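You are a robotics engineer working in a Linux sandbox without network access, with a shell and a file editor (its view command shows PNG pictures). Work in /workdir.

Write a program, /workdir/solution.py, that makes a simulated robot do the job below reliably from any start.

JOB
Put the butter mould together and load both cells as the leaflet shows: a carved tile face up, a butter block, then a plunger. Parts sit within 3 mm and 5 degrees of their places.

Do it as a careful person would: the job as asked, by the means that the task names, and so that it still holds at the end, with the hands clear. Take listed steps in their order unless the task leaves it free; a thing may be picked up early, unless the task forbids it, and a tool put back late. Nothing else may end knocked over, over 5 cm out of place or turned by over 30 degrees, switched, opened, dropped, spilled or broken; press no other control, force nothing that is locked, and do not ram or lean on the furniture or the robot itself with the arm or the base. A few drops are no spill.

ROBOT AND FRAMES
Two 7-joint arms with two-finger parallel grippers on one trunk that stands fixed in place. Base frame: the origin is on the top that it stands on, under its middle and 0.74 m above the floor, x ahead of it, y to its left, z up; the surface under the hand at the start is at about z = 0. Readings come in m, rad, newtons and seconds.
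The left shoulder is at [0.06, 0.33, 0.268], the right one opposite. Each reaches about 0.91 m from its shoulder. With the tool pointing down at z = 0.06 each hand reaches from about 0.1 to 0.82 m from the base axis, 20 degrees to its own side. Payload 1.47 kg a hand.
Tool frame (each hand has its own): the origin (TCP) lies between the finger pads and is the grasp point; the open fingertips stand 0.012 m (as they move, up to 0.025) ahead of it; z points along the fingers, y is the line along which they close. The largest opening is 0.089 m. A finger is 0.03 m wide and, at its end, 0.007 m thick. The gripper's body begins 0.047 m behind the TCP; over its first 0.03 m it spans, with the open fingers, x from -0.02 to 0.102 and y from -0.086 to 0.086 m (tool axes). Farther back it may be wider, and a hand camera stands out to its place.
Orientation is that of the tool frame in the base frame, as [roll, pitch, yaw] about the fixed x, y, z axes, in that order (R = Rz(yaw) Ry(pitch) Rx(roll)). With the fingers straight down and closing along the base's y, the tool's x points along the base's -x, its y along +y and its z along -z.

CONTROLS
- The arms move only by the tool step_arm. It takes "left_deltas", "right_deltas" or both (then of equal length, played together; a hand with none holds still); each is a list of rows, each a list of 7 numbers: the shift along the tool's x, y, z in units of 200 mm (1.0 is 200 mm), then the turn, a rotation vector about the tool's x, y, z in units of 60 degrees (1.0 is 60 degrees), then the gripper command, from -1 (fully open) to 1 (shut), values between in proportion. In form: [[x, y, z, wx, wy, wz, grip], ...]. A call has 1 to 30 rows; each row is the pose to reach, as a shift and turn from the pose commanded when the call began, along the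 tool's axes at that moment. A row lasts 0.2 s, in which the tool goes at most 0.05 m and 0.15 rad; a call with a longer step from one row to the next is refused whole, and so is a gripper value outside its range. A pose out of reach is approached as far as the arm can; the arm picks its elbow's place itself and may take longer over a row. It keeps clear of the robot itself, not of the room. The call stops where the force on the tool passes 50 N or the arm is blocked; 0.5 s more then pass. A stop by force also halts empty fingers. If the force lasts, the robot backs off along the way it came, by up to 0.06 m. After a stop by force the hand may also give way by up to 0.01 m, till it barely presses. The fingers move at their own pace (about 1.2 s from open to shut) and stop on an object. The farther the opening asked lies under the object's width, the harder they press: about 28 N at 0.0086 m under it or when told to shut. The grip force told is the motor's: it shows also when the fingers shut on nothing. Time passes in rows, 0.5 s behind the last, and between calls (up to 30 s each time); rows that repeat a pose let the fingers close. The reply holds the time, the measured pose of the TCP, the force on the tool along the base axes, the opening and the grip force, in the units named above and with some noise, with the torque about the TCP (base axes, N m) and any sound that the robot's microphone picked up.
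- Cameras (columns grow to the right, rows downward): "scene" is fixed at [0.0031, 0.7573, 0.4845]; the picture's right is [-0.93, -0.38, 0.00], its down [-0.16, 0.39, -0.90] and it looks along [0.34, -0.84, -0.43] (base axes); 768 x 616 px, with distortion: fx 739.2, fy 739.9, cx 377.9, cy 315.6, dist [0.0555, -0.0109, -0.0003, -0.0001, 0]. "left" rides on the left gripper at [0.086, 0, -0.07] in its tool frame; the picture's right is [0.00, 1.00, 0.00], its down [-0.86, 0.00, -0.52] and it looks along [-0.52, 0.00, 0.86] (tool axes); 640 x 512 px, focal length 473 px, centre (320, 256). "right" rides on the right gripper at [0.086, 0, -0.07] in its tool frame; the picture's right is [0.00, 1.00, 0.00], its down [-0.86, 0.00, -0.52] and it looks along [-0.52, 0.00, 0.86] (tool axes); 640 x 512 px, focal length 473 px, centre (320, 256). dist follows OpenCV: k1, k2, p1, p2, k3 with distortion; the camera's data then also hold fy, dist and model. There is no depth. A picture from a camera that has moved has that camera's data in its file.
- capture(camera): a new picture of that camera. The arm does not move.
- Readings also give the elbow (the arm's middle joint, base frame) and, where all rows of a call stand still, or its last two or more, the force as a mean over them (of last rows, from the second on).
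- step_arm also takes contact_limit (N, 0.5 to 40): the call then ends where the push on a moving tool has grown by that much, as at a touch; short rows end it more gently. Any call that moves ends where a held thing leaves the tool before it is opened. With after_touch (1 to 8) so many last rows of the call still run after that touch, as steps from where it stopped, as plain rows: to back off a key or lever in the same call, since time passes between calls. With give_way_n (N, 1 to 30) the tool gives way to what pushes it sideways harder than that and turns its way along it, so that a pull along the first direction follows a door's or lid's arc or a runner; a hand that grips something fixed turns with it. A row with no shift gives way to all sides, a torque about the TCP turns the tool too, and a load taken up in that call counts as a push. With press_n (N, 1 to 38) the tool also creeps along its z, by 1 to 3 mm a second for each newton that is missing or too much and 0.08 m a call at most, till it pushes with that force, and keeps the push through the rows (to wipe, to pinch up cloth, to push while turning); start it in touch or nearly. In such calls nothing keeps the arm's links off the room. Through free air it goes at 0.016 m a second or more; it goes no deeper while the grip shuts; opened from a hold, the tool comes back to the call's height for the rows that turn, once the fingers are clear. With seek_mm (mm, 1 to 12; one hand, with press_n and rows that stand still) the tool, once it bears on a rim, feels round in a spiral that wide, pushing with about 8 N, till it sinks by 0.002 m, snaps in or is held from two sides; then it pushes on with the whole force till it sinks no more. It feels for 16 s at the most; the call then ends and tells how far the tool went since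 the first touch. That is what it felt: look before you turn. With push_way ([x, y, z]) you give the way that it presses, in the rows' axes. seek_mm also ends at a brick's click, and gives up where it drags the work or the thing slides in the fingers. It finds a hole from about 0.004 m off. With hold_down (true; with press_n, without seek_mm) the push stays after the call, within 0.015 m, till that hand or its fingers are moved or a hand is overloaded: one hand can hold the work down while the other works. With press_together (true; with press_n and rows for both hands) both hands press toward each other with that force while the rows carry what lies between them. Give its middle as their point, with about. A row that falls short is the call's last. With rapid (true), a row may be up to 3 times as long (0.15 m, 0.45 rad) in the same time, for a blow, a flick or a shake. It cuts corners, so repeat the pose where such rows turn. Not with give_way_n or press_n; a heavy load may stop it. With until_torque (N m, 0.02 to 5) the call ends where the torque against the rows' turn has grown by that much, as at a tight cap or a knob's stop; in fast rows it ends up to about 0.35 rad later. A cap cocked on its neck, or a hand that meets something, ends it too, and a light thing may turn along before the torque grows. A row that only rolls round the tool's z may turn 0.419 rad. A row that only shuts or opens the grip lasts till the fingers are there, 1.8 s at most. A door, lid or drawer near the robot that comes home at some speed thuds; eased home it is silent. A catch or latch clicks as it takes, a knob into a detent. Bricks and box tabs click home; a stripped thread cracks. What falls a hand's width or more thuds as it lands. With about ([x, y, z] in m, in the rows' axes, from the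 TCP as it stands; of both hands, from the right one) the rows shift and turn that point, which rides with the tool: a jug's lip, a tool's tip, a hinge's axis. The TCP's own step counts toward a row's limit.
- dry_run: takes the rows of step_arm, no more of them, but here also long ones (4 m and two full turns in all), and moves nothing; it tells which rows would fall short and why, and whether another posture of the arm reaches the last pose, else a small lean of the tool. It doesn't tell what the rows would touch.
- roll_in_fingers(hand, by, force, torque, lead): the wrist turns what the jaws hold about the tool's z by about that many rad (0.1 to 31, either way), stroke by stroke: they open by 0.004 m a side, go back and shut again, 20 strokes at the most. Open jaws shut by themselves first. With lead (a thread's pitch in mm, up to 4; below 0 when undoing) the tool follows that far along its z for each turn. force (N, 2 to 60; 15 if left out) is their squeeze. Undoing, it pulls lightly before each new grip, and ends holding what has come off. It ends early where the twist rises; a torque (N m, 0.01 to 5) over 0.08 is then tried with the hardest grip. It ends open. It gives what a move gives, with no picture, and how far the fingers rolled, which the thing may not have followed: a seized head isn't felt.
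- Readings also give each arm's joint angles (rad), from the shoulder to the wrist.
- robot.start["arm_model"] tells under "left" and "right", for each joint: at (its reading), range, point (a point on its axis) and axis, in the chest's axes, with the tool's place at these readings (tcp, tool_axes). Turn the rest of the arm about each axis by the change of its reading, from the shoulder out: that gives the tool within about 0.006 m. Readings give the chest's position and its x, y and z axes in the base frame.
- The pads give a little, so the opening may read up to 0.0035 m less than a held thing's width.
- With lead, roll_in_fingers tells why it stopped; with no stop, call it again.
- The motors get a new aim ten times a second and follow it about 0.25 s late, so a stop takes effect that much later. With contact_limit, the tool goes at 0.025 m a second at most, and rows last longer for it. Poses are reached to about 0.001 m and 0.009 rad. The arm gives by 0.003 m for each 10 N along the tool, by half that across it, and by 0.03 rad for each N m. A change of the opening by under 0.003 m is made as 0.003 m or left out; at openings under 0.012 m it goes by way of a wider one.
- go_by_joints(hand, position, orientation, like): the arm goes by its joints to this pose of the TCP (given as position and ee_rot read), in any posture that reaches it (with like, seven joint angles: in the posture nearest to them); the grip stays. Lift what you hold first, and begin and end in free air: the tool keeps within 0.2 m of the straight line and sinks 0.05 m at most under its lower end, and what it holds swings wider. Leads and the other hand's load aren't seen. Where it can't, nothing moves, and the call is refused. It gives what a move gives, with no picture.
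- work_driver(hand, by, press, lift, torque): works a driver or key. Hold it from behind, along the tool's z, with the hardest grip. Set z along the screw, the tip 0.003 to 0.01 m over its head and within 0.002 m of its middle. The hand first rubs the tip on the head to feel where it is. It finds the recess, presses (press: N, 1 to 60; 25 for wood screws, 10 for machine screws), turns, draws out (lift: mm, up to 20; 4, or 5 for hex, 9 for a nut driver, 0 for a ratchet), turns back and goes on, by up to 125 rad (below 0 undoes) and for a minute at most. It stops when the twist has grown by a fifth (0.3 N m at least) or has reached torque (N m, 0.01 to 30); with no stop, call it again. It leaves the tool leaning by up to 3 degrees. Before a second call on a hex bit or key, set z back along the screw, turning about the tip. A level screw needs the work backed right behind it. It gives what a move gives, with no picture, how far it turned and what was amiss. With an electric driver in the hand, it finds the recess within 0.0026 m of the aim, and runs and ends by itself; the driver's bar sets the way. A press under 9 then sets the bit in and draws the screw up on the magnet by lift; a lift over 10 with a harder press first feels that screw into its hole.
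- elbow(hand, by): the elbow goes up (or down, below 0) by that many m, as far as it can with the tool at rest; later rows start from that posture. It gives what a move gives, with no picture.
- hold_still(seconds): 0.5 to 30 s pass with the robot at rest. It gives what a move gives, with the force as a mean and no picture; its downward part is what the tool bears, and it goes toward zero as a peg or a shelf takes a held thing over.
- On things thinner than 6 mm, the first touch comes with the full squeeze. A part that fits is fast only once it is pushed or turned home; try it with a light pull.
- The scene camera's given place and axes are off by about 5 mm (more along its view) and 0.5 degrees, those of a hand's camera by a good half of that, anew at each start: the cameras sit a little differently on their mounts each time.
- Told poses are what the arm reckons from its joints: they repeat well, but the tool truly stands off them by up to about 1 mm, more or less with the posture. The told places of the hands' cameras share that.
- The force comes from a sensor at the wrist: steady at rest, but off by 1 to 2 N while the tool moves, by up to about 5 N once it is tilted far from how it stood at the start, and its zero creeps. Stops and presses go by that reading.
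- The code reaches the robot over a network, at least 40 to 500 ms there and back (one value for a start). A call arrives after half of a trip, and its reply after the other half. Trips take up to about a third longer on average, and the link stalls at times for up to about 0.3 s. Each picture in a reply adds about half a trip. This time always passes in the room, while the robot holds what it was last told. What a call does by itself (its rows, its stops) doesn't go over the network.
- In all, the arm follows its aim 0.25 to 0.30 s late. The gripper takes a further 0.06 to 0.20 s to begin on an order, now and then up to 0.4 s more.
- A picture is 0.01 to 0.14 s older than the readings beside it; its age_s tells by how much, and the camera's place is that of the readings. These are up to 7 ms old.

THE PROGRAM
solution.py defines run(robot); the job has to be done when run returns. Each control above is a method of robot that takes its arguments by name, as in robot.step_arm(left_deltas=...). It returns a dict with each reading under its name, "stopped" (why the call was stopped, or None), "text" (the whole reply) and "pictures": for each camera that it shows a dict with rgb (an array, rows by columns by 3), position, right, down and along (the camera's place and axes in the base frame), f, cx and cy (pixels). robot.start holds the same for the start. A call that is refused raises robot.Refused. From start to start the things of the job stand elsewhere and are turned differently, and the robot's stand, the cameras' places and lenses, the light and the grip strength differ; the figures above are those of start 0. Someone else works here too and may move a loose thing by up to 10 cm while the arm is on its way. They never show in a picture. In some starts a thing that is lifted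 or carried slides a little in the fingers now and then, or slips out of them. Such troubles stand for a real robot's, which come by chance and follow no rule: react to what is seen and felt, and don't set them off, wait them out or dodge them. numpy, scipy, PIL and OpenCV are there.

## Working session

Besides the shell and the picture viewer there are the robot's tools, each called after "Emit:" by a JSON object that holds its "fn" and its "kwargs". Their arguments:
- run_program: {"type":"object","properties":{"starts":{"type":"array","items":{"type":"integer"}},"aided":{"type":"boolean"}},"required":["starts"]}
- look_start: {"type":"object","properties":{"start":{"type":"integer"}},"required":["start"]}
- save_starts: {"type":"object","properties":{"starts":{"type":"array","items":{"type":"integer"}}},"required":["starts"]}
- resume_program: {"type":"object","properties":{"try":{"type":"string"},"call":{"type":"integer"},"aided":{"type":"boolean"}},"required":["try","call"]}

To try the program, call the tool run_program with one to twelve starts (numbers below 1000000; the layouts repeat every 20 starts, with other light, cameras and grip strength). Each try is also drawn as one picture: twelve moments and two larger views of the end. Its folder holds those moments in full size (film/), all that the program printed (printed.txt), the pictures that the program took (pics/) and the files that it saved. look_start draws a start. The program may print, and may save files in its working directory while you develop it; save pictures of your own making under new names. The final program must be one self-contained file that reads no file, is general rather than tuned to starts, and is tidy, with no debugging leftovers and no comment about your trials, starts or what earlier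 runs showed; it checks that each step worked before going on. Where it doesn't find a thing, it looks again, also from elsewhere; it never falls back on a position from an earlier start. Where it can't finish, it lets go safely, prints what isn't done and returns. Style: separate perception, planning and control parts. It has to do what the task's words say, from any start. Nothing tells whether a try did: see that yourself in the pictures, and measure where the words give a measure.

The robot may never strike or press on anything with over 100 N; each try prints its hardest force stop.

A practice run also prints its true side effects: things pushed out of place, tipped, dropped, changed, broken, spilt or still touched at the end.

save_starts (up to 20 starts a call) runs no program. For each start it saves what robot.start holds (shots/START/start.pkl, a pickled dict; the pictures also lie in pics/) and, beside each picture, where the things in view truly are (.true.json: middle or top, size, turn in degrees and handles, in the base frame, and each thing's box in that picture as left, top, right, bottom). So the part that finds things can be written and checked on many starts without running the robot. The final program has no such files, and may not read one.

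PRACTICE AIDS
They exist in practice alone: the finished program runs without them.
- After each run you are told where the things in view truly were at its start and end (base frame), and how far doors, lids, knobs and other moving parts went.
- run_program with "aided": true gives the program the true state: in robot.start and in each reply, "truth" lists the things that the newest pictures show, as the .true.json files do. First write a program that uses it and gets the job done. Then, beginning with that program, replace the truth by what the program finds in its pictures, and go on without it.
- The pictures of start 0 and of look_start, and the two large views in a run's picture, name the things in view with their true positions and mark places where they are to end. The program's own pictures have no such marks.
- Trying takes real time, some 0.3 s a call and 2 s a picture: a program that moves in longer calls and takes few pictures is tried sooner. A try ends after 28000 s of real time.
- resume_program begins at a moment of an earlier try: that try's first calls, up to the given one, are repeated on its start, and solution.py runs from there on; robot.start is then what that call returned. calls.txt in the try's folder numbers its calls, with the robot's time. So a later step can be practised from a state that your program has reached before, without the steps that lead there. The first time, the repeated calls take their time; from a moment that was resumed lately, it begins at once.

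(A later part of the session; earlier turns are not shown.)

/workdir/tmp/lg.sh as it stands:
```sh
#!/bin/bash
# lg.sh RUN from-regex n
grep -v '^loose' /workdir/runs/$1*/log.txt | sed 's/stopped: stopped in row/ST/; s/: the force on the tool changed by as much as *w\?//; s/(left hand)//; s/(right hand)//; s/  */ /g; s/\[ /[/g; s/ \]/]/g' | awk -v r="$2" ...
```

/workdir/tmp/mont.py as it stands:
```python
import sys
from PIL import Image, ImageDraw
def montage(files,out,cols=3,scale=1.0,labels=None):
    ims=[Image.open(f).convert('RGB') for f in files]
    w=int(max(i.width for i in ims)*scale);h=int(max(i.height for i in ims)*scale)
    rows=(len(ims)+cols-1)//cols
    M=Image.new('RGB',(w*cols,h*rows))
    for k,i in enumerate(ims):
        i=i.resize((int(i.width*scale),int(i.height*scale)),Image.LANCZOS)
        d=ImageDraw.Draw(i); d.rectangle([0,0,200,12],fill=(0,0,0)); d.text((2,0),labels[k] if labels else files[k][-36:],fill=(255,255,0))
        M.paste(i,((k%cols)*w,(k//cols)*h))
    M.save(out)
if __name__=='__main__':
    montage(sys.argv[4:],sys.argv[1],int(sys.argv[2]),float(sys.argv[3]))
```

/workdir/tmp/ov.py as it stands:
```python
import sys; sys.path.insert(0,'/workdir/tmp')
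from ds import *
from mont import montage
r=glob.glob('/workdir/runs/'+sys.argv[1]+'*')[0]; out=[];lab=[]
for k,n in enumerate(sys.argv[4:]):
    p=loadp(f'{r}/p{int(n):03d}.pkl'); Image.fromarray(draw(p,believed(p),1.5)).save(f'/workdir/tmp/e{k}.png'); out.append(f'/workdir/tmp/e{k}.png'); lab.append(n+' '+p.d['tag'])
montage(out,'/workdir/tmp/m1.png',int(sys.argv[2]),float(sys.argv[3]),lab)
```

Emit:
{"fn": "run_program", "kwargs": {"starts": [100,101,105,111,114,115,116,119], "aided": true}}

```text
start 100: the program ran to its end; ended at 690 s after 371 calls; force stops 0; side effects: none; picture: runs/019_start100/film.png
truly, at the start (base frame, m): mould base middle [0.394, -0.105, 0.015], turned 12.0 degrees; long mould wall middle [0.403, 0.256, 0.042], turned -68.0 degrees; long mould wall middle [0.357, 0.237, 0.042], turned 112.0 degrees; cross board middle [0.272, 0.192, 0.041], turned -68.0 degrees; cross board middle [0.291, 0.146, 0.041], turned -68.0 degrees; cross board middle [0.31, 0.1, 0.041], turned -68.0 degrees; mould yoke middle [0.237, 0.302, 0.022], turned -68.0 degrees; mould yoke middle [0.257, 0.251, 0.022], turned -68.0 degrees; carved tile middle [0.418, -0.284, 0.012], turned -88.0 degrees; butter block middle [0.415, -0.379, 0.024], turned -95.0 degrees; butter plunger middle [0.412, -0.474, 0.03], turned -92.0 degrees; carved tile middle [0.308, -0.28, 0.012], turned -97.0 degrees; butter block middle [0.267, -0.382, 0.024], turned 76.0 degrees; butter plunger middle [0.302, -0.47, 0.03], turned -87.0 degrees; print tray middle [0.359, -0.377, 0.006], turned -92.0 degrees; wall tray middle [0.324, 0.224, 0.006], turned -68.0 degrees
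truly, at the end (base frame, m): mould base middle [0.394, -0.105, 0.015], turned 12.0 degrees; long mould wall middle [0.387, -0.07, 0.058], turned -168.0 degrees; long mould wall middle [0.401, -0.14, 0.058], turned 12.0 degrees; cross board middle [0.458, -0.091, 0.067], turned 12.0 degrees; cross board middle [0.329, -0.118, 0.067], turned 12.0 degrees; cross board middle [0.394, -0.104, 0.067], turned 12.0 degrees; mould yoke middle [0.479, -0.088, 0.086], turned -167.0 degrees; mould yoke middle [0.31, -0.123, 0.086], turned 12.0 degrees; carved tile middle [0.426, -0.099, 0.034], turned -168.0 degrees; butter plunger middle [0.363, -0.111, 0.108], turned -78.0 degrees; carved tile middle [0.362, -0.112, 0.034], turned -168.0 degrees; butter plunger middle [0.427, -0.098, 0.108], turned -78.0 degrees; yellow t-shirt middle [0.31, 0.552, 0.022], its own corners (two of the hem, then the upper outer ends) [[0.333, 0.501, 0.003], [0.304, 0.556, 0.002], [0.372, 0.584, 0.001], [0.195, 0.508, 0.002]], the middle of its top edge [0.275, 0.597, 0.002], 22% lying open; print tray middle [0.359, -0.377, 0.006], turned -92.0 degrees; wall tray middle [0.324, 0.224, 0.006], turned -68.0 degrees
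Trying again: the carved tile is not where it was seen
Untwist [-2.346, 1.206, 2.375, 2.37, -0.721, 1.789, -1.641]
The mould is put together and both cells are loaded.
pictures 73 real 1852

start 101: the program ran to its end; ended at 469 s after 236 calls; force stops 0; side effects: none; picture: runs/019_start101/film.png
truly, at the start (base frame, m): mould base middle [0.328, 0.044, 0.015], turned 14.0 degrees; long mould wall middle [0.382, 0.35, 0.042], turned -79.0 degrees; long mould wall middle [0.333, 0.341, 0.042], turned 101.0 degrees; cross board middle [0.242, 0.313, 0.041], turned -79.0 degrees; cross board middle [0.251, 0.264, 0.041], turned -79.0 degrees; cross board middle [0.26, 0.215, 0.041], turned -79.0 degrees; mould yoke middle [0.228, 0.428, 0.022], turned -79.0 degrees; mould yoke middle [0.238, 0.374, 0.022], turned -79.0 degrees; carved tile middle [0.359, -0.193, 0.012], turned -89.0 degrees; butter block middle [0.354, -0.288, 0.024], turned -96.0 degrees; butter plunger middle [0.348, -0.383, 0.03], turned -93.0 degrees; carved tile middle [0.219, -0.176, 0.012], turned 146.0 degrees; butter block middle [0.214, -0.298, 0.024], turned -130.0 degrees; butter plunger middle [0.238, -0.376, 0.03], turned -88.0 degrees; mould leaflet middle [0.64, 0.059, 0.133], turned -93.0 degrees; print tray middle [0.299, -0.285, 0.006], turned -93.0 degrees
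truly, at the end (base frame, m): mould base middle [0.328, 0.044, 0.015], turned 14.0 degrees; long mould wall middle [0.319, 0.078, 0.058], turned -166.0 degrees; long mould wall middle [0.337, 0.009, 0.058], turned 14.0 degrees; cross board middle [0.241, 0.313, 0.041], turned -79.0 degrees; cross board middle [0.25, 0.264, 0.041], turned -79.0 degrees; cross board middle [0.328, 0.044, 0.067], turned 15.0 degrees; mould yoke middle [0.227, 0.428, 0.022], turned -79.0 degrees; mould yoke middle [0.238, 0.374, 0.022], turned -79.0 degrees; butter block middle [0.354, -0.288, 0.024], turned -96.0 degrees; butter plunger middle [0.348, -0.383, 0.03], turned -93.0 degrees; butter block middle [0.214, -0.298, 0.024], turned -130.0 degrees; butter plunger middle [0.238, -0.376, 0.03], turned -88.0 degrees; wall tray middle [0.298, 0.334, 0.006], turned -79.0 degrees; print tray middle [0.299, -0.285, 0.006], turned -93.0 degrees
Trying again: the cross board is not where it was seen
Trying again: the cross board is not where it was seen
Trying again: the cross board is not where it was seen
Trying again: the cross board is not where it was seen
Trying again: the cross board is not where it was seen
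Trying again: the cross board is not where it was seen
Trying again: the cross board is not where it was seen
Trying again: the cross board is not where it was seen
Not done: the cross board could not be fitted. Not fitted: 2 x cross board, 2 x yoke, 2 x butter block, 2 x plunger.
pictures 57 real 1126

start 105: the program ran to its end; ended at 413 s after 220 calls; force stops 0; side effects: none; picture: runs/019_start105/film.png
truly, at the start (base frame, m): mould base middle [0.265, 0.098, 0.015], turned -172.0 degrees; long mould wall middle [0.363, 0.368, 0.042], turned -96.0 degrees; long mould wall middle [0.313, 0.373, 0.042], turned 84.0 degrees; cross board middle [0.218, 0.372, 0.041], turned -96.0 degrees; cross board middle [0.213, 0.322, 0.041], turned -96.0 degrees; cross board middle [0.208, 0.273, 0.041], turned -96.0 degrees; mould yoke middle [0.237, 0.486, 0.022], turned -96.0 degrees; mould yoke middle [0.231, 0.431, 0.022], turned -96.0 degrees; carved tile middle [0.351, -0.133, 0.012], turned -84.0 degrees; butter block middle [0.354, -0.228, 0.024], turned -91.0 degrees; butter plunger middle [0.357, -0.323, 0.03], turned -88.0 degrees; carved tile middle [0.201, -0.134, 0.012], turned 93.0 degrees; butter block middle [0.222, -0.214, 0.024], turned 53.0 degrees; butter plunger middle [0.247, -0.326, 0.03], turned -83.0 degrees; mould leaflet middle [0.602, 0.041, 0.133], turned -81.0 degrees; yellow t-shirt middle [0.26, 0.702, 0.022], its own corners (two of the hem, then the upper outer ends) [[0.283, 0.651, 0.003], [0.254, 0.706, 0.002], [0.322, 0.734, 0.001], [0.145, 0.658, 0.002]], the middle of its top edge [0.225, 0.747, 0.002], 22% lying open
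truly, at the end (base frame, m): mould base middle [0.265, 0.098, 0.015], turned -172.0 degrees; long mould wall middle [0.259, 0.132, 0.058], turned -172.0 degrees; long mould wall middle [0.271, 0.063, 0.058], turned 8.0 degrees; cross board middle [0.218, 0.372, 0.041], turned -96.0 degrees; cross board middle [0.213, 0.322, 0.041], turned -96.0 degrees; cross board middle [0.208, 0.273, 0.041], turned -96.0 degrees; mould yoke middle [0.237, 0.486, 0.022], turned -96.0 degrees; mould yoke middle [0.232, 0.431, 0.022], turned -96.0 degrees; carved tile middle [0.298, 0.102, 0.034], turned 9.0 degrees; butter block middle [0.354, -0.228, 0.024], turned -91.0 degrees; butter plunger middle [0.357, -0.323, 0.03], turned -88.0 degrees; carved tile middle [0.233, 0.092, 0.034], turned -171.0 degrees; butter block middle [0.222, -0.214, 0.024], turned 53.0 degrees; butter plunger middle [0.247, -0.326, 0.03], turned -83.0 degrees; wall tray middle [0.278, 0.376, 0.006], turned -96.0 degrees; yellow t-shirt middle [0.26, 0.702, 0.022], its own corners (two of the hem, then the upper outer ends) [[0.283, 0.651, 0.003], [0.254, 0.706, 0.002], [0.322, 0.734, 0.001], [0.145, 0.658, 0.002]], the middle of its top edge [0.225, 0.747, 0.002], 22% lying open
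Untwist [-2.353, 1.204, 2.377, 2.375, -0.721, 1.782, -1.646]
Trying again: the cross board is not where it was seen
Trying again: the cross board is not where it was seen
Trying again: the cross board is not where it was seen
Trying again: the cross board is not where it was seen
Trying again: the cross board is not where it was seen
Trying again: the cross board is not where it was seen
Trying again: the cross board is not where it was seen
Trying again: the cross board is not where it was seen
Not done: the cross board could not be fitted. Not fitted: 3 x cross board, 2 x yoke, 2 x butter block, 2 x plunger.
pictures 53 real 1004

start 111: the program ran to its end; ended at 428 s after 219 calls; force stops 0; side effects: none; picture: runs/019_start111/film.png
truly, at the start (base frame, m): mould base middle [0.224, 0.073, 0.015], turned -159.0 degrees; long mould wall middle [0.334, 0.365, 0.042], turned -88.0 degrees; long mould wall middle [0.284, 0.364, 0.042], turned 92.0 degrees; cross board middle [0.189, 0.351, 0.041], turned -88.0 degrees; cross board middle [0.191, 0.301, 0.041], turned -88.0 degrees; cross board middle [0.192, 0.251, 0.041], turned -88.0 degrees; mould yoke middle [0.194, 0.467, 0.022], turned -88.0 degrees; carved tile middle [0.319, -0.138, 0.012], turned -89.0 degrees; butter block middle [0.315, -0.233, 0.024], turned -96.0 degrees; butter plunger middle [0.31, -0.328, 0.03], turned -93.0 degrees; carved tile middle [0.21, -0.132, 0.012], turned -98.0 degrees; butter block middle [0.181, -0.235, 0.024], turned 167.0 degrees; butter plunger middle [0.2, -0.322, 0.03], turned -88.0 degrees; mould leaflet middle [0.557, 0.075, 0.133], turned -87.0 degrees; yellow t-shirt middle [0.21, 0.702, 0.022], its own corners (two of the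 hem, then the upper outer ends) [[0.233, 0.651, 0.003], [0.204, 0.706, 0.002], [0.272, 0.734, 0.001], [0.095, 0.658, 0.002]], the middle of its top edge [0.175, 0.747, 0.002], 22% lying open; print tray middle [0.26, -0.23, 0.006], turned -93.0 degrees
truly, at the end (base frame, m): mould base middle [0.224, 0.073, 0.015], turned -159.0 degrees; long mould wall middle [0.212, 0.106, 0.058], turned -159.0 degrees; long mould wall middle [0.237, 0.04, 0.058], turned 21.0 degrees; cross board middle [0.189, 0.351, 0.041], turned -88.0 degrees; cross board middle [0.191, 0.301, 0.041], turned -88.0 degrees; cross board middle [0.192, 0.251, 0.041], turned -88.0 degrees; mould yoke middle [0.194, 0.467, 0.022], turned -88.0 degrees; mould yoke middle [0.196, 0.412, 0.022], turned -88.0 degrees; carved tile middle [0.256, 0.084, 0.034], turned 21.0 degrees; butter block middle [0.315, -0.233, 0.024], turned -96.0 degrees; butter plunger middle [0.31, -0.328, 0.03], turned -93.0 degrees; carved tile middle [0.194, 0.061, 0.034], turned 21.0 degrees; butter block middle [0.181, -0.235, 0.024], turned 167.0 degrees; butter plunger middle [0.2, -0.322, 0.03], turned -88.0 degrees; wall tray middle [0.249, 0.363, 0.006], turned -88.0 degrees; yellow t-shirt middle [0.21, 0.702, 0.022], its own corners (two of the hem, then the upper outer ends) [[0.233, 0.651, 0.003], [0.204, 0.706, 0.002], [0.272, 0.734, 0.001], [0.095, 0.658, 0.002]], the middle of its top edge [0.175, 0.747, 0.002], 22% lying open
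Trying again: the cross board is not where it was seen
Trying again: the cross board is not where it was seen
Trying again: the cross board is not where it was seen
Trying again: the cross board is not where it was seen
Trying again: the cross board is not where it was seen
Trying again: the cross board is not where it was seen
Trying again: the cross board is not where it was seen
Trying again: the cross board is not where it was seen
Not done: the cross board could not be fitted. Not fitted: 3 x cross board, 2 x yoke, 2 x butter block, 2 x plunger.
pictures 53 real 1045

start 114: the program ran to its end; ended at 631 s after 346 calls; force stops 0; side effects: none; picture: runs/019_start114/film.png
truly, at the start (base frame, m): mould base middle [0.359, -0.068, 0.015], turned 168.0 degrees; long mould wall middle [0.428, 0.231, 0.042], turned -103.0 degrees; long mould wall middle [0.379, 0.243, 0.042], turned 77.0 degrees; cross board middle [0.284, 0.255, 0.041], turned -103.0 degrees; cross board middle [0.273, 0.206, 0.041], turned -103.0 degrees; cross board middle [0.261, 0.157, 0.041], turned -103.0 degrees; mould yoke middle [0.318, 0.365, 0.022], turned -103.0 degrees; mould yoke middle [0.306, 0.311, 0.022], turned -103.0 degrees; carved tile middle [0.434, -0.264, 0.012], turned -89.0 degrees; butter block middle [0.43, -0.359, 0.024], turned -96.0 degrees; butter plunger middle [0.425, -0.453, 0.03], turned -93.0 degrees; carved tile middle [0.294, -0.283, 0.012], turned 0.0 degrees; butter block middle [0.183, -0.454, 0.02], turned 138.0 degrees; butter plunger middle [0.315, -0.448, 0.03], turned -88.0 degrees; wall tray middle [0.345, 0.251, 0.006], turned -103.0 degrees; print tray middle [0.375, -0.356, 0.006], turned -93.0 degrees
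truly, at the end (base frame, m): mould base middle [0.359, -0.068, 0.015], turned 168.0 degrees; long mould wall middle [0.366, -0.034, 0.058], turned 168.0 degrees; long mould wall middle [0.352, -0.103, 0.058], turned -12.0 degrees; cross board middle [0.294, -0.055, 0.067], turned 168.0 degrees; cross board middle [0.424, -0.081, 0.067], turned 168.0 degrees; cross board middle [0.359, -0.069, 0.067], turned 168.0 degrees; mould yoke middle [0.273, -0.05, 0.086], turned 168.0 degrees; mould yoke middle [0.443, -0.086, 0.086], turned 168.0 degrees; carved tile middle [0.392, -0.076, 0.034], turned -12.0 degrees; butter plunger middle [0.325, -0.062, 0.108], turned 79.0 degrees; carved tile middle [0.327, -0.063, 0.034], turned 78.0 degrees; butter plunger middle [0.391, -0.075, 0.108], turned 78.0 degrees; yellow t-shirt middle [0.31, 0.552, 0.022], its own corners (two of the hem, then the upper outer ends) [[0.333, 0.501, 0.003], [0.304, 0.556, 0.002], [0.372, 0.584, 0.001], [0.195, 0.508, 0.002]], the middle of its top edge [0.275, 0.597, 0.002], 22% lying open; print tray middle [0.375, -0.356, 0.006], turned -93.0 degrees; wall tray middle [0.344, 0.251, 0.006], turned -103.0 degrees
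Untwist [-2.253, 1.293, 2.37, 2.363, -0.771, 1.862, -1.569]
The mould is put together and both cells are loaded.
pictures 69 real 1654

start 115: the program ran to its end; ended at 588 s after 361 calls; force stops 0; side effects: none; picture: runs/019_start115/film.png
truly, at the start (base frame, m): mould base middle [0.406, -0.079, 0.015], turned -87.0 degrees; long mould wall middle [0.452, 0.255, 0.042], turned -82.0 degrees; long mould wall middle [0.402, 0.249, 0.042], turned 98.0 degrees; cross board middle [0.31, 0.226, 0.041], turned -82.0 degrees; cross board middle [0.316, 0.177, 0.041], turned -82.0 degrees; cross board middle [0.323, 0.127, 0.041], turned -82.0 degrees; mould yoke middle [0.302, 0.341, 0.022], turned -82.0 degrees; mould yoke middle [0.309, 0.287, 0.022], turned -82.0 degrees; carved tile middle [0.413, -0.292, 0.012], turned -84.0 degrees; butter block middle [0.416, -0.387, 0.024], turned -91.0 degrees; butter plunger middle [0.419, -0.482, 0.03], turned -88.0 degrees; carved tile middle [0.203, -0.426, 0.008], turned -165.0 degrees; butter block middle [0.294, -0.38, 0.024], turned 6.0 degrees; butter plunger middle [0.309, -0.486, 0.03], turned -83.0 degrees; print tray middle [0.361, -0.389, 0.006], turned -88.0 degrees; mould leaflet middle [0.701, -0.089, 0.133], turned -88.0 degrees
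truly, at the end (base frame, m): mould base middle [0.406, -0.079, 0.015], turned -87.0 degrees; long mould wall middle [0.371, -0.082, 0.058], turned -87.0 degrees; long mould wall middle [0.442, -0.078, 0.058], turned 93.0 degrees; cross board middle [0.403, -0.013, 0.067], turned 93.0 degrees; cross board middle [0.411, -0.145, 0.067], turned 93.0 degrees; cross board middle [0.407, -0.079, 0.067], turned -87.0 degrees; mould yoke middle [0.402, 0.007, 0.086], turned 93.0 degrees; mould yoke middle [0.411, -0.167, 0.086], turned 93.0 degrees; carved tile middle [0.409, -0.112, 0.034], turned -87.0 degrees; butter plunger middle [0.408, -0.112, 0.108], turned 3.0 degrees; carved tile middle [0.405, -0.046, 0.034], turned -88.0 degrees; butter plunger middle [0.405, -0.047, 0.108], turned 4.0 degrees; print tray middle [0.361, -0.389, 0.006], turned -88.0 degrees; wall tray middle [0.368, 0.244, 0.006], turned -82.0 degrees
Trying again: the fingers met something beside the carved tile
Untwist [-2.567, 1.037, 2.426, 2.402, -0.6, 1.632, -1.805]
The mould is put together and both cells are loaded.
pictures 69 real 1529

start 116: the program ran to its end; ended at 865 s after 698 calls; force stops 0; side effects: none; picture: runs/019_start116/film.png
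truly, at the start (base frame, m): mould base middle [0.311, -0.145, 0.015], turned -81.0 degrees; long mould wall middle [0.451, 0.161, 0.042], turned -89.0 degrees; long mould wall middle [0.401, 0.16, 0.042], turned 91.0 degrees; cross board middle [0.307, 0.148, 0.041], turned -89.0 degrees; cross board middle [0.307, 0.098, 0.041], turned -89.0 degrees; cross board middle [0.308, 0.048, 0.041], turned -89.0 degrees; mould yoke middle [0.313, 0.263, 0.022], turned -89.0 degrees; mould yoke middle [0.313, 0.208, 0.022], turned -89.0 degrees; carved tile middle [0.415, -0.385, 0.012], turned -86.0 degrees; butter block middle [0.415, -0.48, 0.024], turned -93.0 degrees; butter plunger middle [0.415, -0.575, 0.03], turned -90.0 degrees; carved tile middle [0.305, -0.385, 0.012], turned -95.0 degrees; butter block middle [0.17, -0.493, 0.02], turned 31.0 degrees; butter plunger middle [0.305, -0.575, 0.03], turned -85.0 degrees; mould leaflet middle [0.645, -0.169, 0.133], turned -98.0 degrees; wall tray middle [0.366, 0.159, 0.006], turned -89.0 degrees
truly, at the end (base frame, m): mould base middle [0.312, -0.145, 0.015], turned -81.0 degrees; long mould wall middle [0.347, -0.14, 0.058], turned 99.0 degrees; long mould wall middle [0.378, 0.158, 0.034], turned 84.0 degrees; cross board middle [0.307, 0.148, 0.041], turned -89.0 degrees; cross board middle [0.305, 0.098, 0.041], turned -89.0 degrees; cross board middle [0.308, 0.048, 0.041], turned -89.0 degrees; mould yoke middle [0.313, 0.263, 0.022], turned -89.0 degrees; mould yoke middle [0.306, 0.209, 0.022], turned -89.0 degrees; carved tile middle [0.306, -0.112, 0.034], turned 9.0 degrees; butter block middle [0.415, -0.48, 0.024], turned -93.0 degrees; butter plunger middle [0.415, -0.575, 0.03], turned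 -90.0 degrees; carved tile middle [0.318, -0.178, 0.034], turned 9.0 degrees; butter block middle [0.17, -0.493, 0.02], turned 31.0 degrees; butter plunger middle [0.305, -0.575, 0.03], turned -85.0 degrees; yellow t-shirt middle [0.31, 0.452, 0.022], its own corners (two of the hem, then the upper outer ends) [[0.333, 0.401, 0.003], [0.304, 0.456, 0.002], [0.372, 0.484, 0.001], [0.195, 0.408, 0.002]], the middle of its top edge [0.275, 0.497, 0.002], 22% lying open; print tray middle [0.36, -0.48, 0.006], turned -90.0 degrees
truly, parts that move: pastry box right front ear turns from 90 (shut) to 0 (open) degrees: -0 at the start, -0 to -0 on the way, -0 at the end
Untwist [-2.431, 1.138, 2.389, 2.384, -0.675, 1.723, -1.702]
Trying again: the long wall does not go in
Trying again: the long wall does not go in
Trying again: the long wall is not where it was seen
Trying again: the long wall does not go in
Trying again: the long wall is not where it was seen
Untwist [-1.934, 1.576, 2.426, 2.318, -0.909, 2.159, -1.328]
Not done: no long wall is to be found. Not fitted: 1 x long wall, 3 x cross board, 2 x yoke, 2 x butter block, 2 x plunger.
pictures 98 real 2668

start 119: the program ran to its end; ended at 399 s after 227 calls; force stops 0; side effects: none; picture: runs/019_start119/film.png
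truly, at the start (base frame, m): mould base middle [0.402, -0.12, 0.015], turned -178.0 degrees; long mould wall middle [0.436, 0.194, 0.042], turned -77.0 degrees; long mould wall middle [0.387, 0.182, 0.042], turned 103.0 degrees; cross board middle [0.297, 0.151, 0.041], turned -77.0 degrees; cross board middle [0.308, 0.102, 0.041], turned -77.0 degrees; cross board middle [0.32, 0.053, 0.041], turned -77.0 degrees; mould yoke middle [0.278, 0.265, 0.022], turned -77.0 degrees; mould yoke middle [0.291, 0.211, 0.022], turned -77.0 degrees; carved tile middle [0.413, -0.334, 0.012], turned -84.0 degrees; butter block middle [0.416, -0.429, 0.024], turned -91.0 degrees; butter plunger middle [0.419, -0.524, 0.03], turned -88.0 degrees; carved tile middle [0.303, -0.337, 0.012], turned -93.0 degrees; butter block middle [0.283, -0.428, 0.024], turned -17.0 degrees; butter plunger middle [0.309, -0.527, 0.03], turned -83.0 degrees; print tray middle [0.361, -0.43, 0.006], turned -88.0 degrees; mould leaflet middle [0.679, -0.088, 0.133], turned -90.0 degrees
truly, at the end (base frame, m): mould base middle [0.402, -0.12, 0.015], turned -178.0 degrees; long mould wall middle [0.401, -0.085, 0.058], turned -178.0 degrees; long mould wall middle [0.403, -0.155, 0.058], turned 2.0 degrees; cross board middle [0.314, 0.189, 0.014], turned 97.0 degrees; cross board middle [0.336, -0.123, 0.067], turned 1.0 degrees; cross board middle [0.402, -0.121, 0.067], turned 2.0 degrees; mould yoke middle [0.278, 0.265, 0.022], turned -75.0 degrees; mould yoke middle [0.285, 0.237, 0.012], turned -76.0 degrees; carved tile middle [0.37, -0.121, 0.034], turned -88.0 degrees; butter block middle [0.416, -0.429, 0.024], turned -91.0 degrees; butter plunger middle [0.419, -0.524, 0.03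], turned -88.0 degrees; carved tile middle [0.435, -0.119, 0.034], turned -178.0 degrees; butter block middle [0.283, -0.428, 0.024], turned -17.0 degrees; butter plunger middle [0.309, -0.527, 0.03], turned -83.0 degrees; yellow t-shirt middle [0.31, 0.502, 0.022], its own corners (two of the hem, then the upper outer ends) [[0.333, 0.451, 0.003], [0.304, 0.506, 0.002], [0.372, 0.534, 0.001], [0.195, 0.458, 0.002]], the middle of its top edge [0.275, 0.547, 0.002], 22% lying open; print tray middle [0.361, -0.43, 0.006], turned -88.0 degrees
Untwist [-2.457, 1.121, 2.398, 2.389, -0.665, 1.705, -1.724]
LOST cross board [299. 151.  85.] 0.0 328.4
Trying again: the cross board slipped out of the fingers
Not done: no cross board is to be found. Not fitted: 1 x cross board, 2 x yoke, 2 x butter block, 2 x plunger.
pictures 61 real 1049
```

```bash
cd /workdir; tmp/lg.sh 019_start105 "^cross" 14 130; tmp/lg.sh 019_start101 "^cross" 24 130 | tail -12;  python3 tmp/ov.py 019_start105 2 0.7 32 33
```

```text
cross board left at 252.2 picture 30 cost 1.7 lean -18 wrist 196 r 158
 hover [-1.27 -0.3 1.25 -0. -0. -0.24] [0.92] 88
 down [-1.07 -0.11 0.25 0. -0. -0.43] [0.95] 75
Trying again: the cross board is not where it was seen
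cross board left at 273.2 picture 33 cost 1.7 lean -18 wrist 195 r 159
 hover [-0.84 0.11 1.48 0. -0. -0.38] [0.94] 73
 down [-0.66 0.03 0.05 -0. -0. -0.06] [0.98] 88
Trying again: the cross board is not where it was seen
cross board left at 293.4 picture 36 cost 1.7 lean -18 wrist 195 r 159
 hover [-0.53 -0.19 0.9 0. -0. -0.1] [0.94] 88
 down [-0.91 0.2 0.54 -0. -0. -0.3] [0.98] 88
Trying again: the cross board is not where it was seen
cross board left at 313.5 picture 39 cost 1.7 lean -18 wrist 195 r 159
 hover [-0.59 0.19 0.94 -0. -0. 0.2] [0.84] 88
 down to [-0.99 -0.69 0.41 -0.13 -0.09 0.23] [-0.4 0.1 1.] [-0.07, -0.11, 0.02]
 base [-0.32 0.31 0.17 0. 0.01 0.11] 0.84 348
 check [0.35 0.24 0.89 0. -0.28 0.39] 1.0 38 0.7 0.7
cross board left at 296.6 picture 34 cost 1.4 lean -12 wrist 210 r 202
 hover [-0.27 0.83 1.27 -0. 0. 0.3] [0.92] 70
 down [-1. 0.16 0.21 -0. -0. 0.08] [0.95] 70
Trying again: the cross board is not where it was seen
cross board left at 316.1 picture 37 cost 1.4 lean -12 wrist 210 r 201
 hover [0.13 0.23 0.42 -0. -0. 0.57] [0.9] 68
 down [-0.7 -0.23 0.94 -0. -0. 0.1] [0.99] 70
Trying again: the cross board is not where it was seen
cross board left at 338.4 picture 40 cost 1.4 lean -12 wrist 210 r 200
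```

View /workdir/tmp/m1.png

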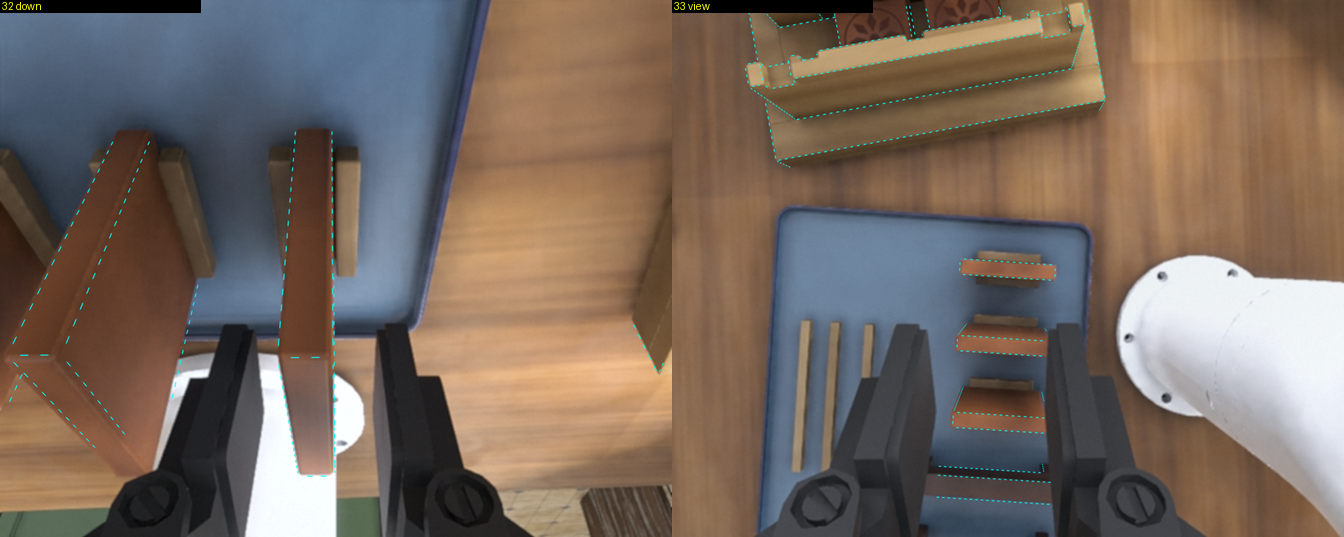

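```bash
cd /workdir; tmp/lg.sh 019_start116 "^long" 400 120 | grep -v "held wide.*[0-9] $" | sed -n '1,62p'
```

```text
long wall left at 146.1 picture 22 cost 0.2 lean 0 wrist 118 r 383
 hover [0.61 0.44 0.8 0. -0. -0.02] [0.98, 0.75] 124
 down [0.13 0.01 0.02 0. -0. -0.06] [1.0, 0.71] 71
 shut 13.9 27.8 [-0.7 -0.3 0.] [0.28 0.19 0.36 0.43 0.11 0.15] [0.365, -0.017, 0.094, 2.56, 0.0, 0.593, -1.094]
 held tight [0.27 0.85 -0.11 -0.02 -0.03 -0.34] 0.96 0.9 55 *
 base [0.29 -0.74 -0.75 0. 0.01 0.45] 0.92 130
 settled 3 0.93
 ST 6 as asked; the comman [347.1 -138.7 102.2] [-0.3 0.4 0.4] 13.9
 down to [0.01 0.19 9.93 -0.01 -0.15 0.09] [-0.3 0.4 0.4] [0.02, 0.01, 0.0]
 held tight [-0.01 0.1 -0.02 -0.01 -0. -0.04] 1.0 1.0 54 *
 base [-0.44 -0.32 0.01 0. -0. -0.] 0.93 130
 settled 0 0.88
 ST 6 as asked; the comman [347.7 -138.8 102.2] [0.1 0.2 -0.3] 13.9
 down to [-0.25 0.35 9.95 0.24 0.25 -0.04] [0.1 0.2 -0.3] [-0.13, 0.01, -0.01]
 held tight [0.11 0.09 0.29 0.03 -0.08 -0.06] 0.96 0.99 57 *
 base [0.34 0.5 -0.25 -0. 0. 0.02] 0.92 127
 settled 2 0.78
 ST 6 as asked; the comman [347.8 -137.3 102.] [-0.3 -0.1 -0.1] 13.9
 down to [-0.18 -0.58 9.71 0.1 0.17 0.] [-0.3 -0.1 -0.1] [-0.02, -0.05, 0.01]
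 held tight [0.01 -0. 0.05 0.03 -0.04 0.] 0.95 0.98 57 *
 base [0.05 -0.59 0.34 0. -0. 0.02] 0.92 131
 settled 2 1.0
 ST 7 as asked; the comman [348.1 -138.7 102.3] [0. 0.2 0.1] 13.9
 down to [-0.65 -0.39 9.63 0.18 0.13 0.03] [0. 0.2 0.1] [-0.04, 0.01, -0.01]
 held tight [-0.01 -0.01 -0.02 0.03 -0.03 0.01] 0.96 0.99 57 *
 base [-0.22 0.26 -0.03 -0. 0. -0.03] 0.94 131
 settled 1 0.87
 ST 7 as asked; the comman [347.9 -139.5 102.2] [0.2 0. 0.1] 13.9
 down to [-0.14 0.09 9.58 0.16 0.1 0.17] [0.2 0. 0.1] [0.01, 0.04, 0.01]
 held tight [-0.01 -0. -0.02 0.02 -0.02 -0.] 0.95 0.98 58 *
 base [0.09 0.1 0.08 0. -0. -0.01] 0.93 130
 settled 6 1.35
 ST 7 as asked; the comman [348.4 -138.6 102.1] [0.1 0.3 -0.2] 13.9
 down to [-0.4 -0.38 9.42 0.02 0.09 0.18] [0.1 0.3 -0.2] [-0.11, 0.01, 0.01]
 held tight [-0.01 -0. 0.03 0.02 -0. 0.] 0.97 0.99 58 *
 base [0.23 0.23 -0.39 -0. 0. 0.01] 0.93 130
 settled 5 0.86
 ST 6 as asked; the comman [347.5 -138.4 102.1] [0.4 -0.1 -0.6] 13.9
 down to [-0.27 -0.22 9.79 0. 0.08 0.05] [0.4 -0.1 -0.6] [-0.13, 0.03, 0.0]
 held tight [0.01 -0.02 -0.17 0.01 -0.03 0.01] 0.98 0.99 57 *
 base [-0.31 -0.16 0.17 -0. -0. -0.] 0.93 127
 settled 3 0.97
 ST 7 as asked; the comman [347.2 -137.4 102.1] [0.4 0.3 -0.2] 13.9
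 down to [-0.71 0.04 9.79 -0.01 0.04 0.04] [0.4 0.3 -0.2] [-0.04, 0.05, 0.0]
 held tight [-0.03 -0.01 -0.08 0.01 -0.03 0.01] 0.98 0.99 57 *
 base [0.17 -0.16 0.07 0. -0. -0.01] 0.92 132
 settled 4 0.43
 ST 8 as asked; the comman [346.1 -138.7 101.4] [0.2 -0.1 -1.7] 13.9
 down to [-0.26 0.59 9.09 -0.09 0.13 0.1] [0.2 -0.1 -1.7] [0.02, 0.02, 0.0]
 held tight [-0. -0.01 0.08 0. -0.02 -0.02] 0.95 0.98 57 *
 base [0.08 -0.18 -0.14 -0. 0. 0.01] 0.93 126
 settled 3 0.66
 ST 6 as asked; the comman [348.1 -140.5 101.9] [-0.2 0.1 -0.3] 13.9
 down to [-0.49 0.12 9.66 0.09 -0.02 0.12] [-0.2 0.1 -0.3] [-0.14, -0.04, 0.0]
 held tight [-0.02 0. -0.02 0. 0.01 0.02] 0.98 0.99 57 *
 base [-0.08 0.25 0.17 -0. 0. 0.02] 0.93 128
 settled 3 1.01
 ST 8 as asked; the comman [348.2 -139.1 101.9] [0.2 -0.4 -0.4] 13.9
 down to [-0.85 0.34 9.5 0.09 -0.01 -0.03] [0.2 -0.4 -0.4] [-0.03, 0.0, -0.01]
Trying again: the long wall does not go in
 ST 9 as asked; the comman [404.5 160.4 84.1] [-0.3 0. 0.4] 13.9
find base [1. 0.99 0.8 0.78 0.66 0.64 0.43]
```

```bash
cd /workdir; grep -E "calibrated" runs/019_start*/log.txt | cut -c10-110; grep -nE "^long|Trying|down to|shut|hover|loose" runs/019_start116/log.txt | sed 's/  */ /g' | cut -c1-100 | sed -n '24,80p'; python3 tmp/ov.py 019_start116 2 1.0 25 28
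```

```text
start100/log.txt:calibrated [ 1.38 -0.43  2.56  0.25 -0.06 -0.05] 0.99 [ 393.8 -104.2   -0.7]
start100/log.txt:calibrated [-2.39  1.3   1.16 -0.2  -0.05 -0.25] 0.99 [ 393.8 -103.9   -0.5]
start101/log.txt:calibrated [-0.8   3.84  1.54 -0.26 -0.26  0.  ] 0.99 [327.8  43.8  -0.8]
start101/log.txt:calibrated [ 0.27 -0.34  3.11  0.13 -0.21 -0.03] 0.99 [327.1  43.2  -0.1]
start105/log.txt:calibrated [-2.14 -0.47  4.01 -0.06 -0.22  0.28] 0.99 [264.6  97.8  -0.7]
start105/log.txt:calibrated [ 4.94  0.5  -0.92  0.15 -0.08  0.42] 0.99 [264.9  96.5  -0.4]
start111/log.txt:calibrated [ 0.08  1.46  5.38 -0.11  0.   -0.21] 1.0 [224.2  72.   -0.7]
start111/log.txt:calibrated [0.06 1.94 3.88 0.27 0.03 0.16] 0.99 [224.7  71.2  -0.6]
start114/log.txt:calibrated [-1.08  0.85  4.68  0.08  0.25 -0.45] 0.99 [358.1 -68.7  -0.6]
start114/log.txt:calibrated [ 0.26 -0.54 -0.69 -0.04 -0.05 -0.27] 0.99 [358.4 -68.6  -1. ]
start115/log.txt:calibrated [-1.42  0.88 -2.73 -0.02 -0.28  0.03] 0.98 [406.4 -78.2  -0.1]
start115/log.txt:calibrated [-1.49 -1.43 -0.35  0.03  0.37 -0.01] 0.99 [406.5 -81.   -0.5]
start116/log.txt:calibrated [-1.01  0.54  5.56  0.08  0.11  0.31] 0.96 [ 311.3 -144.    -0.6]
start116/log.txt:calibrated [-1.96 -2.03  0.05  0.15  0.58 -0.34] 0.97 [ 312.  -144.8   -0.8]
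start119/log.txt:calibrated [-0.86 -2.33  1.45  0.07 -0.14  0.42] 0.98 [ 403.1 -120.5   -1.6]
start119/log.txt:calibrated [-0.62  0.94 -0.77  0.32 -0.35 -0.06] 1.0 [ 403.8 -120.5   -0.3]
106: hover [-0.64 1.08 -2.07 -0. -0. 0.21] [0.61, 0.44] 126
108: shut 13.9 28.1 [-0.5 0. -0.1] [ 1.07 0.31 -4.61 -0.25 -0. -0.16] [0.309, -0.026, 0.155, 2.546, 
114: down to [-0.45 -0. 10.05 0.23 -0.08 -0. ] [ 0.1 -0.5 -0.2] [0.01, -0.03, 0.01]
120: down to [-0.08 0.12 9.51 -0.16 -0.07 0.06] [ 0. -0.2 0. ] [0.14, 0.03, 0.01]
126: down to [-0.48 0. 9.55 0.35 0.01 0.09] [-0.3 0.6 -0.1] [-0.13, -0.03, -0.01]
132: down to [-0.49 0.36 9.49 -0.03 -0.22 -0.02] [-0.7 0.2 -0.8] [-0.1, 0.0, -0.05]
138: down to [-0.51 0.11 9.72 -0.03 0.08 0.06] [-0.1 0.3 0. ] [-0.11, -0.01, -0.01]
144: down to [-0.47 -0.09 9.78 0.05 -0.05 0.05] [-0.4 0.9 -0.1] [-0.16, -0.04, 0.0]
150: down to [-0.22 0.26 10.05 -0.16 -0.01 0.09] [0.1 0.2 0.1] [-0.07, 0.01, 0.0]
156: down to [-0.83 -0.51 9.76 -0.13 0.01 -0.04] [-0.5 0.8 1.6] [0.15, 0.05, 0.02]
162: down to [-0.34 0.12 10.23 0.26 0.15 -0.05] [-0.1 0.1 -1.5] [-0.03, -0.02, 0.01]
168: down to [-0.6 -0.04 9.82 -0.1 -0.11 -0.04] [-0.4 0.3 -0.1] [-0.14, -0.02, -0.01]
174: down to [ 0.21 0.13 10.11 -0.04 -0.11 0.01] [-0.2 0.2 0.2] [-0.02, -0.02, 0.01]
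175:Trying again: the long wall does not go in
178:long wall left at 462.6 picture 50 cost 0.2 lean 0 wrist 117 r 383
179: hover [-0.2 0.65 -2. 0. -0. 0.49] [0.54, 0.43] 127
180:Trying again: the long wall is not where it was seen
181:loose [('nger', [305, -574, 2], 1.0), ('oard', [310, 48, 3], 0.99), ('lock', [171, -488, 2], 0.9
182:long wall left at 469.5 picture 52 cost 0.2 lean 0 wrist 118 r 382
183: hover [ 0.57 -0.03 0.27 0. 0. 0.04] [0.98, 0.73] 124
185: shut 13.9 28.3 [-1. -0.1 0.1] [ 0.19 -0.04 0.36 -0.09 0.11 -0.41] [0.286, -0.014, 0.175, 2.553,
191: down to [-0.64 -0.05 9.72 -0.07 -0.12 0.07] [-0.2 -0.2 0.1] [-0.05, -0.03, 0.02]
197: down to [ 0.16 -0.04 9.97 -0.08 -0.03 0.11] [ 0. -0.2 0.1] [0.12, 0.0, 0.0]
203: down to [-0.28 0.1 9.85 0.21 -0.12 0. ] [-0.1 -0.2 -0.3] [-0.09, -0.07, 0.02]
210: down to [-0.3 0.51 4.75 0.01 0.07 0.02] [-0.5 0.1 0.3] [0.0, 0.08, 0.01]
216: down to [-0.58 0.16 9.97 -0.07 0.09 -0.09] [ 0. 0. -0.2] [-0.13, -0.02, 0.0]
222: down to [-0.25 0.19 9.9 0.02 0.02 0.1 ] [-0.1 0.6 -0.3] [-0.14, -0.01, 0.0]
228: down to [ 0.08 -0.18 9.95 -0.05 0.09 0.02] [-0.1 1.1 0.7] [0.01, 0.07, 0.03]
234: down to [-0.29 0.05 10.19 -0. -0.05 -0.13] [-0.1 0.3 -0.5] [-0.16, -0.01, 0.0]
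240: down to [-0.34 0.21 9.86 0.25 -0.05 0.04] [-0.1 0.5 -1.8] [-0.08, -0.01, 0.0]
246: down to [-0.24 0.2 9.93 -0.44 0.04 0.04] [ 0.4 0.1 -1.9] [-0.02, 0.05, 0.01]
252: down to [-0.68 -0.26 9.91 -0.09 0.07 0.02] [-0.1 0.6 0.3] [0.03, 0.05, 0.03]
253:Trying again: the long wall does not go in
256:long wall left at 630.8 picture 66 cost 0.2 lean 0 wrist 117 r 383
257: hover [ 1.84 -0.22 -4.23 0.01 -0. 179.46] [0.12, 0.22] 129
258:Trying again: the long wall is not where it was seen
259:loose [('nger', [305, -574, 2], 1.0), ('lock', [171, -488, 2], 0.97), ('lock', [416, -479, 2], 0
260:long wall left at 637.7 picture 68 cost 1.2 lean 0 wrist 294 r 427
261: hover [ 0.05 -0. 1.06 0. 0. -0.05] [0.96, 0.73] 123
263: shut 13.9 28.1 [ 0.4 0.3 -0.4] [-0.19 -0.27 0.72 0.02 0.12 0.12] [-0.623, 0.225, 1.023, 2.384, 
269: down to [-0.46 -0.35 10.09 0.06 -0.01 -0.15] [ 0.1 0.8 -0.5] [-0.14, 0.02, 0.0]
275: down to [-0.15 0.21 9.66 -0.04 -0.05 0.03] [ 0. 0.8 -0.5] [-0.17, -0.03, 0.02]
281: down to [-0.74 -0.05 10.04 -0.13 -0.12 0.02] [ 0.2 0.1 -0.4] [-0.04, 0.01, 0.01]
287: down to [-0.36 -0. 10. 0.2 -0.04 -0.09] [ 0.2 0.1 -0.5] [-0.09, 0.0, 0.01]
293: down to [-0.56 -0.32 9.75 -0.17 0.06 0.09] [ 0.1 0.4 -0.4] [-0.12, -0.01, 0.01]
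299: down to [-0.19 0.21 9.98 -0.09 -0.06 -0.07] [ 0. 0.2 -0.6] [-0.19, -0.01, 0.0]
305: down to [-0.03 0.1 10.05 0.17 -0.05 -0.06] [-0.3 1.6 1.5] [-0.06, -0.03, 0.01]
311: down to [-0.99 -0.44 9.7 -0.15 0.08 0.08] [ 0.1 0.5 -0.7] [-0.2, 0.03, 0.02]
318: down to [-0.36 0.37 0.3 0.11 0.03 0.1 ] [-0.3 0.1 -2.2] [-0.05, 0.05, 0.03]
321:loose [('nger', [306, -574, 2], 1.0), ('oard', [309, 50, 3], 0.99), ('lock', [415, -479, 2], 0.9
323:loose [('nger', [415, -574, 3], 1.0), ('lock', [170, -491, 1], 0.98), ('lock', [416, -478, 2], 0
```

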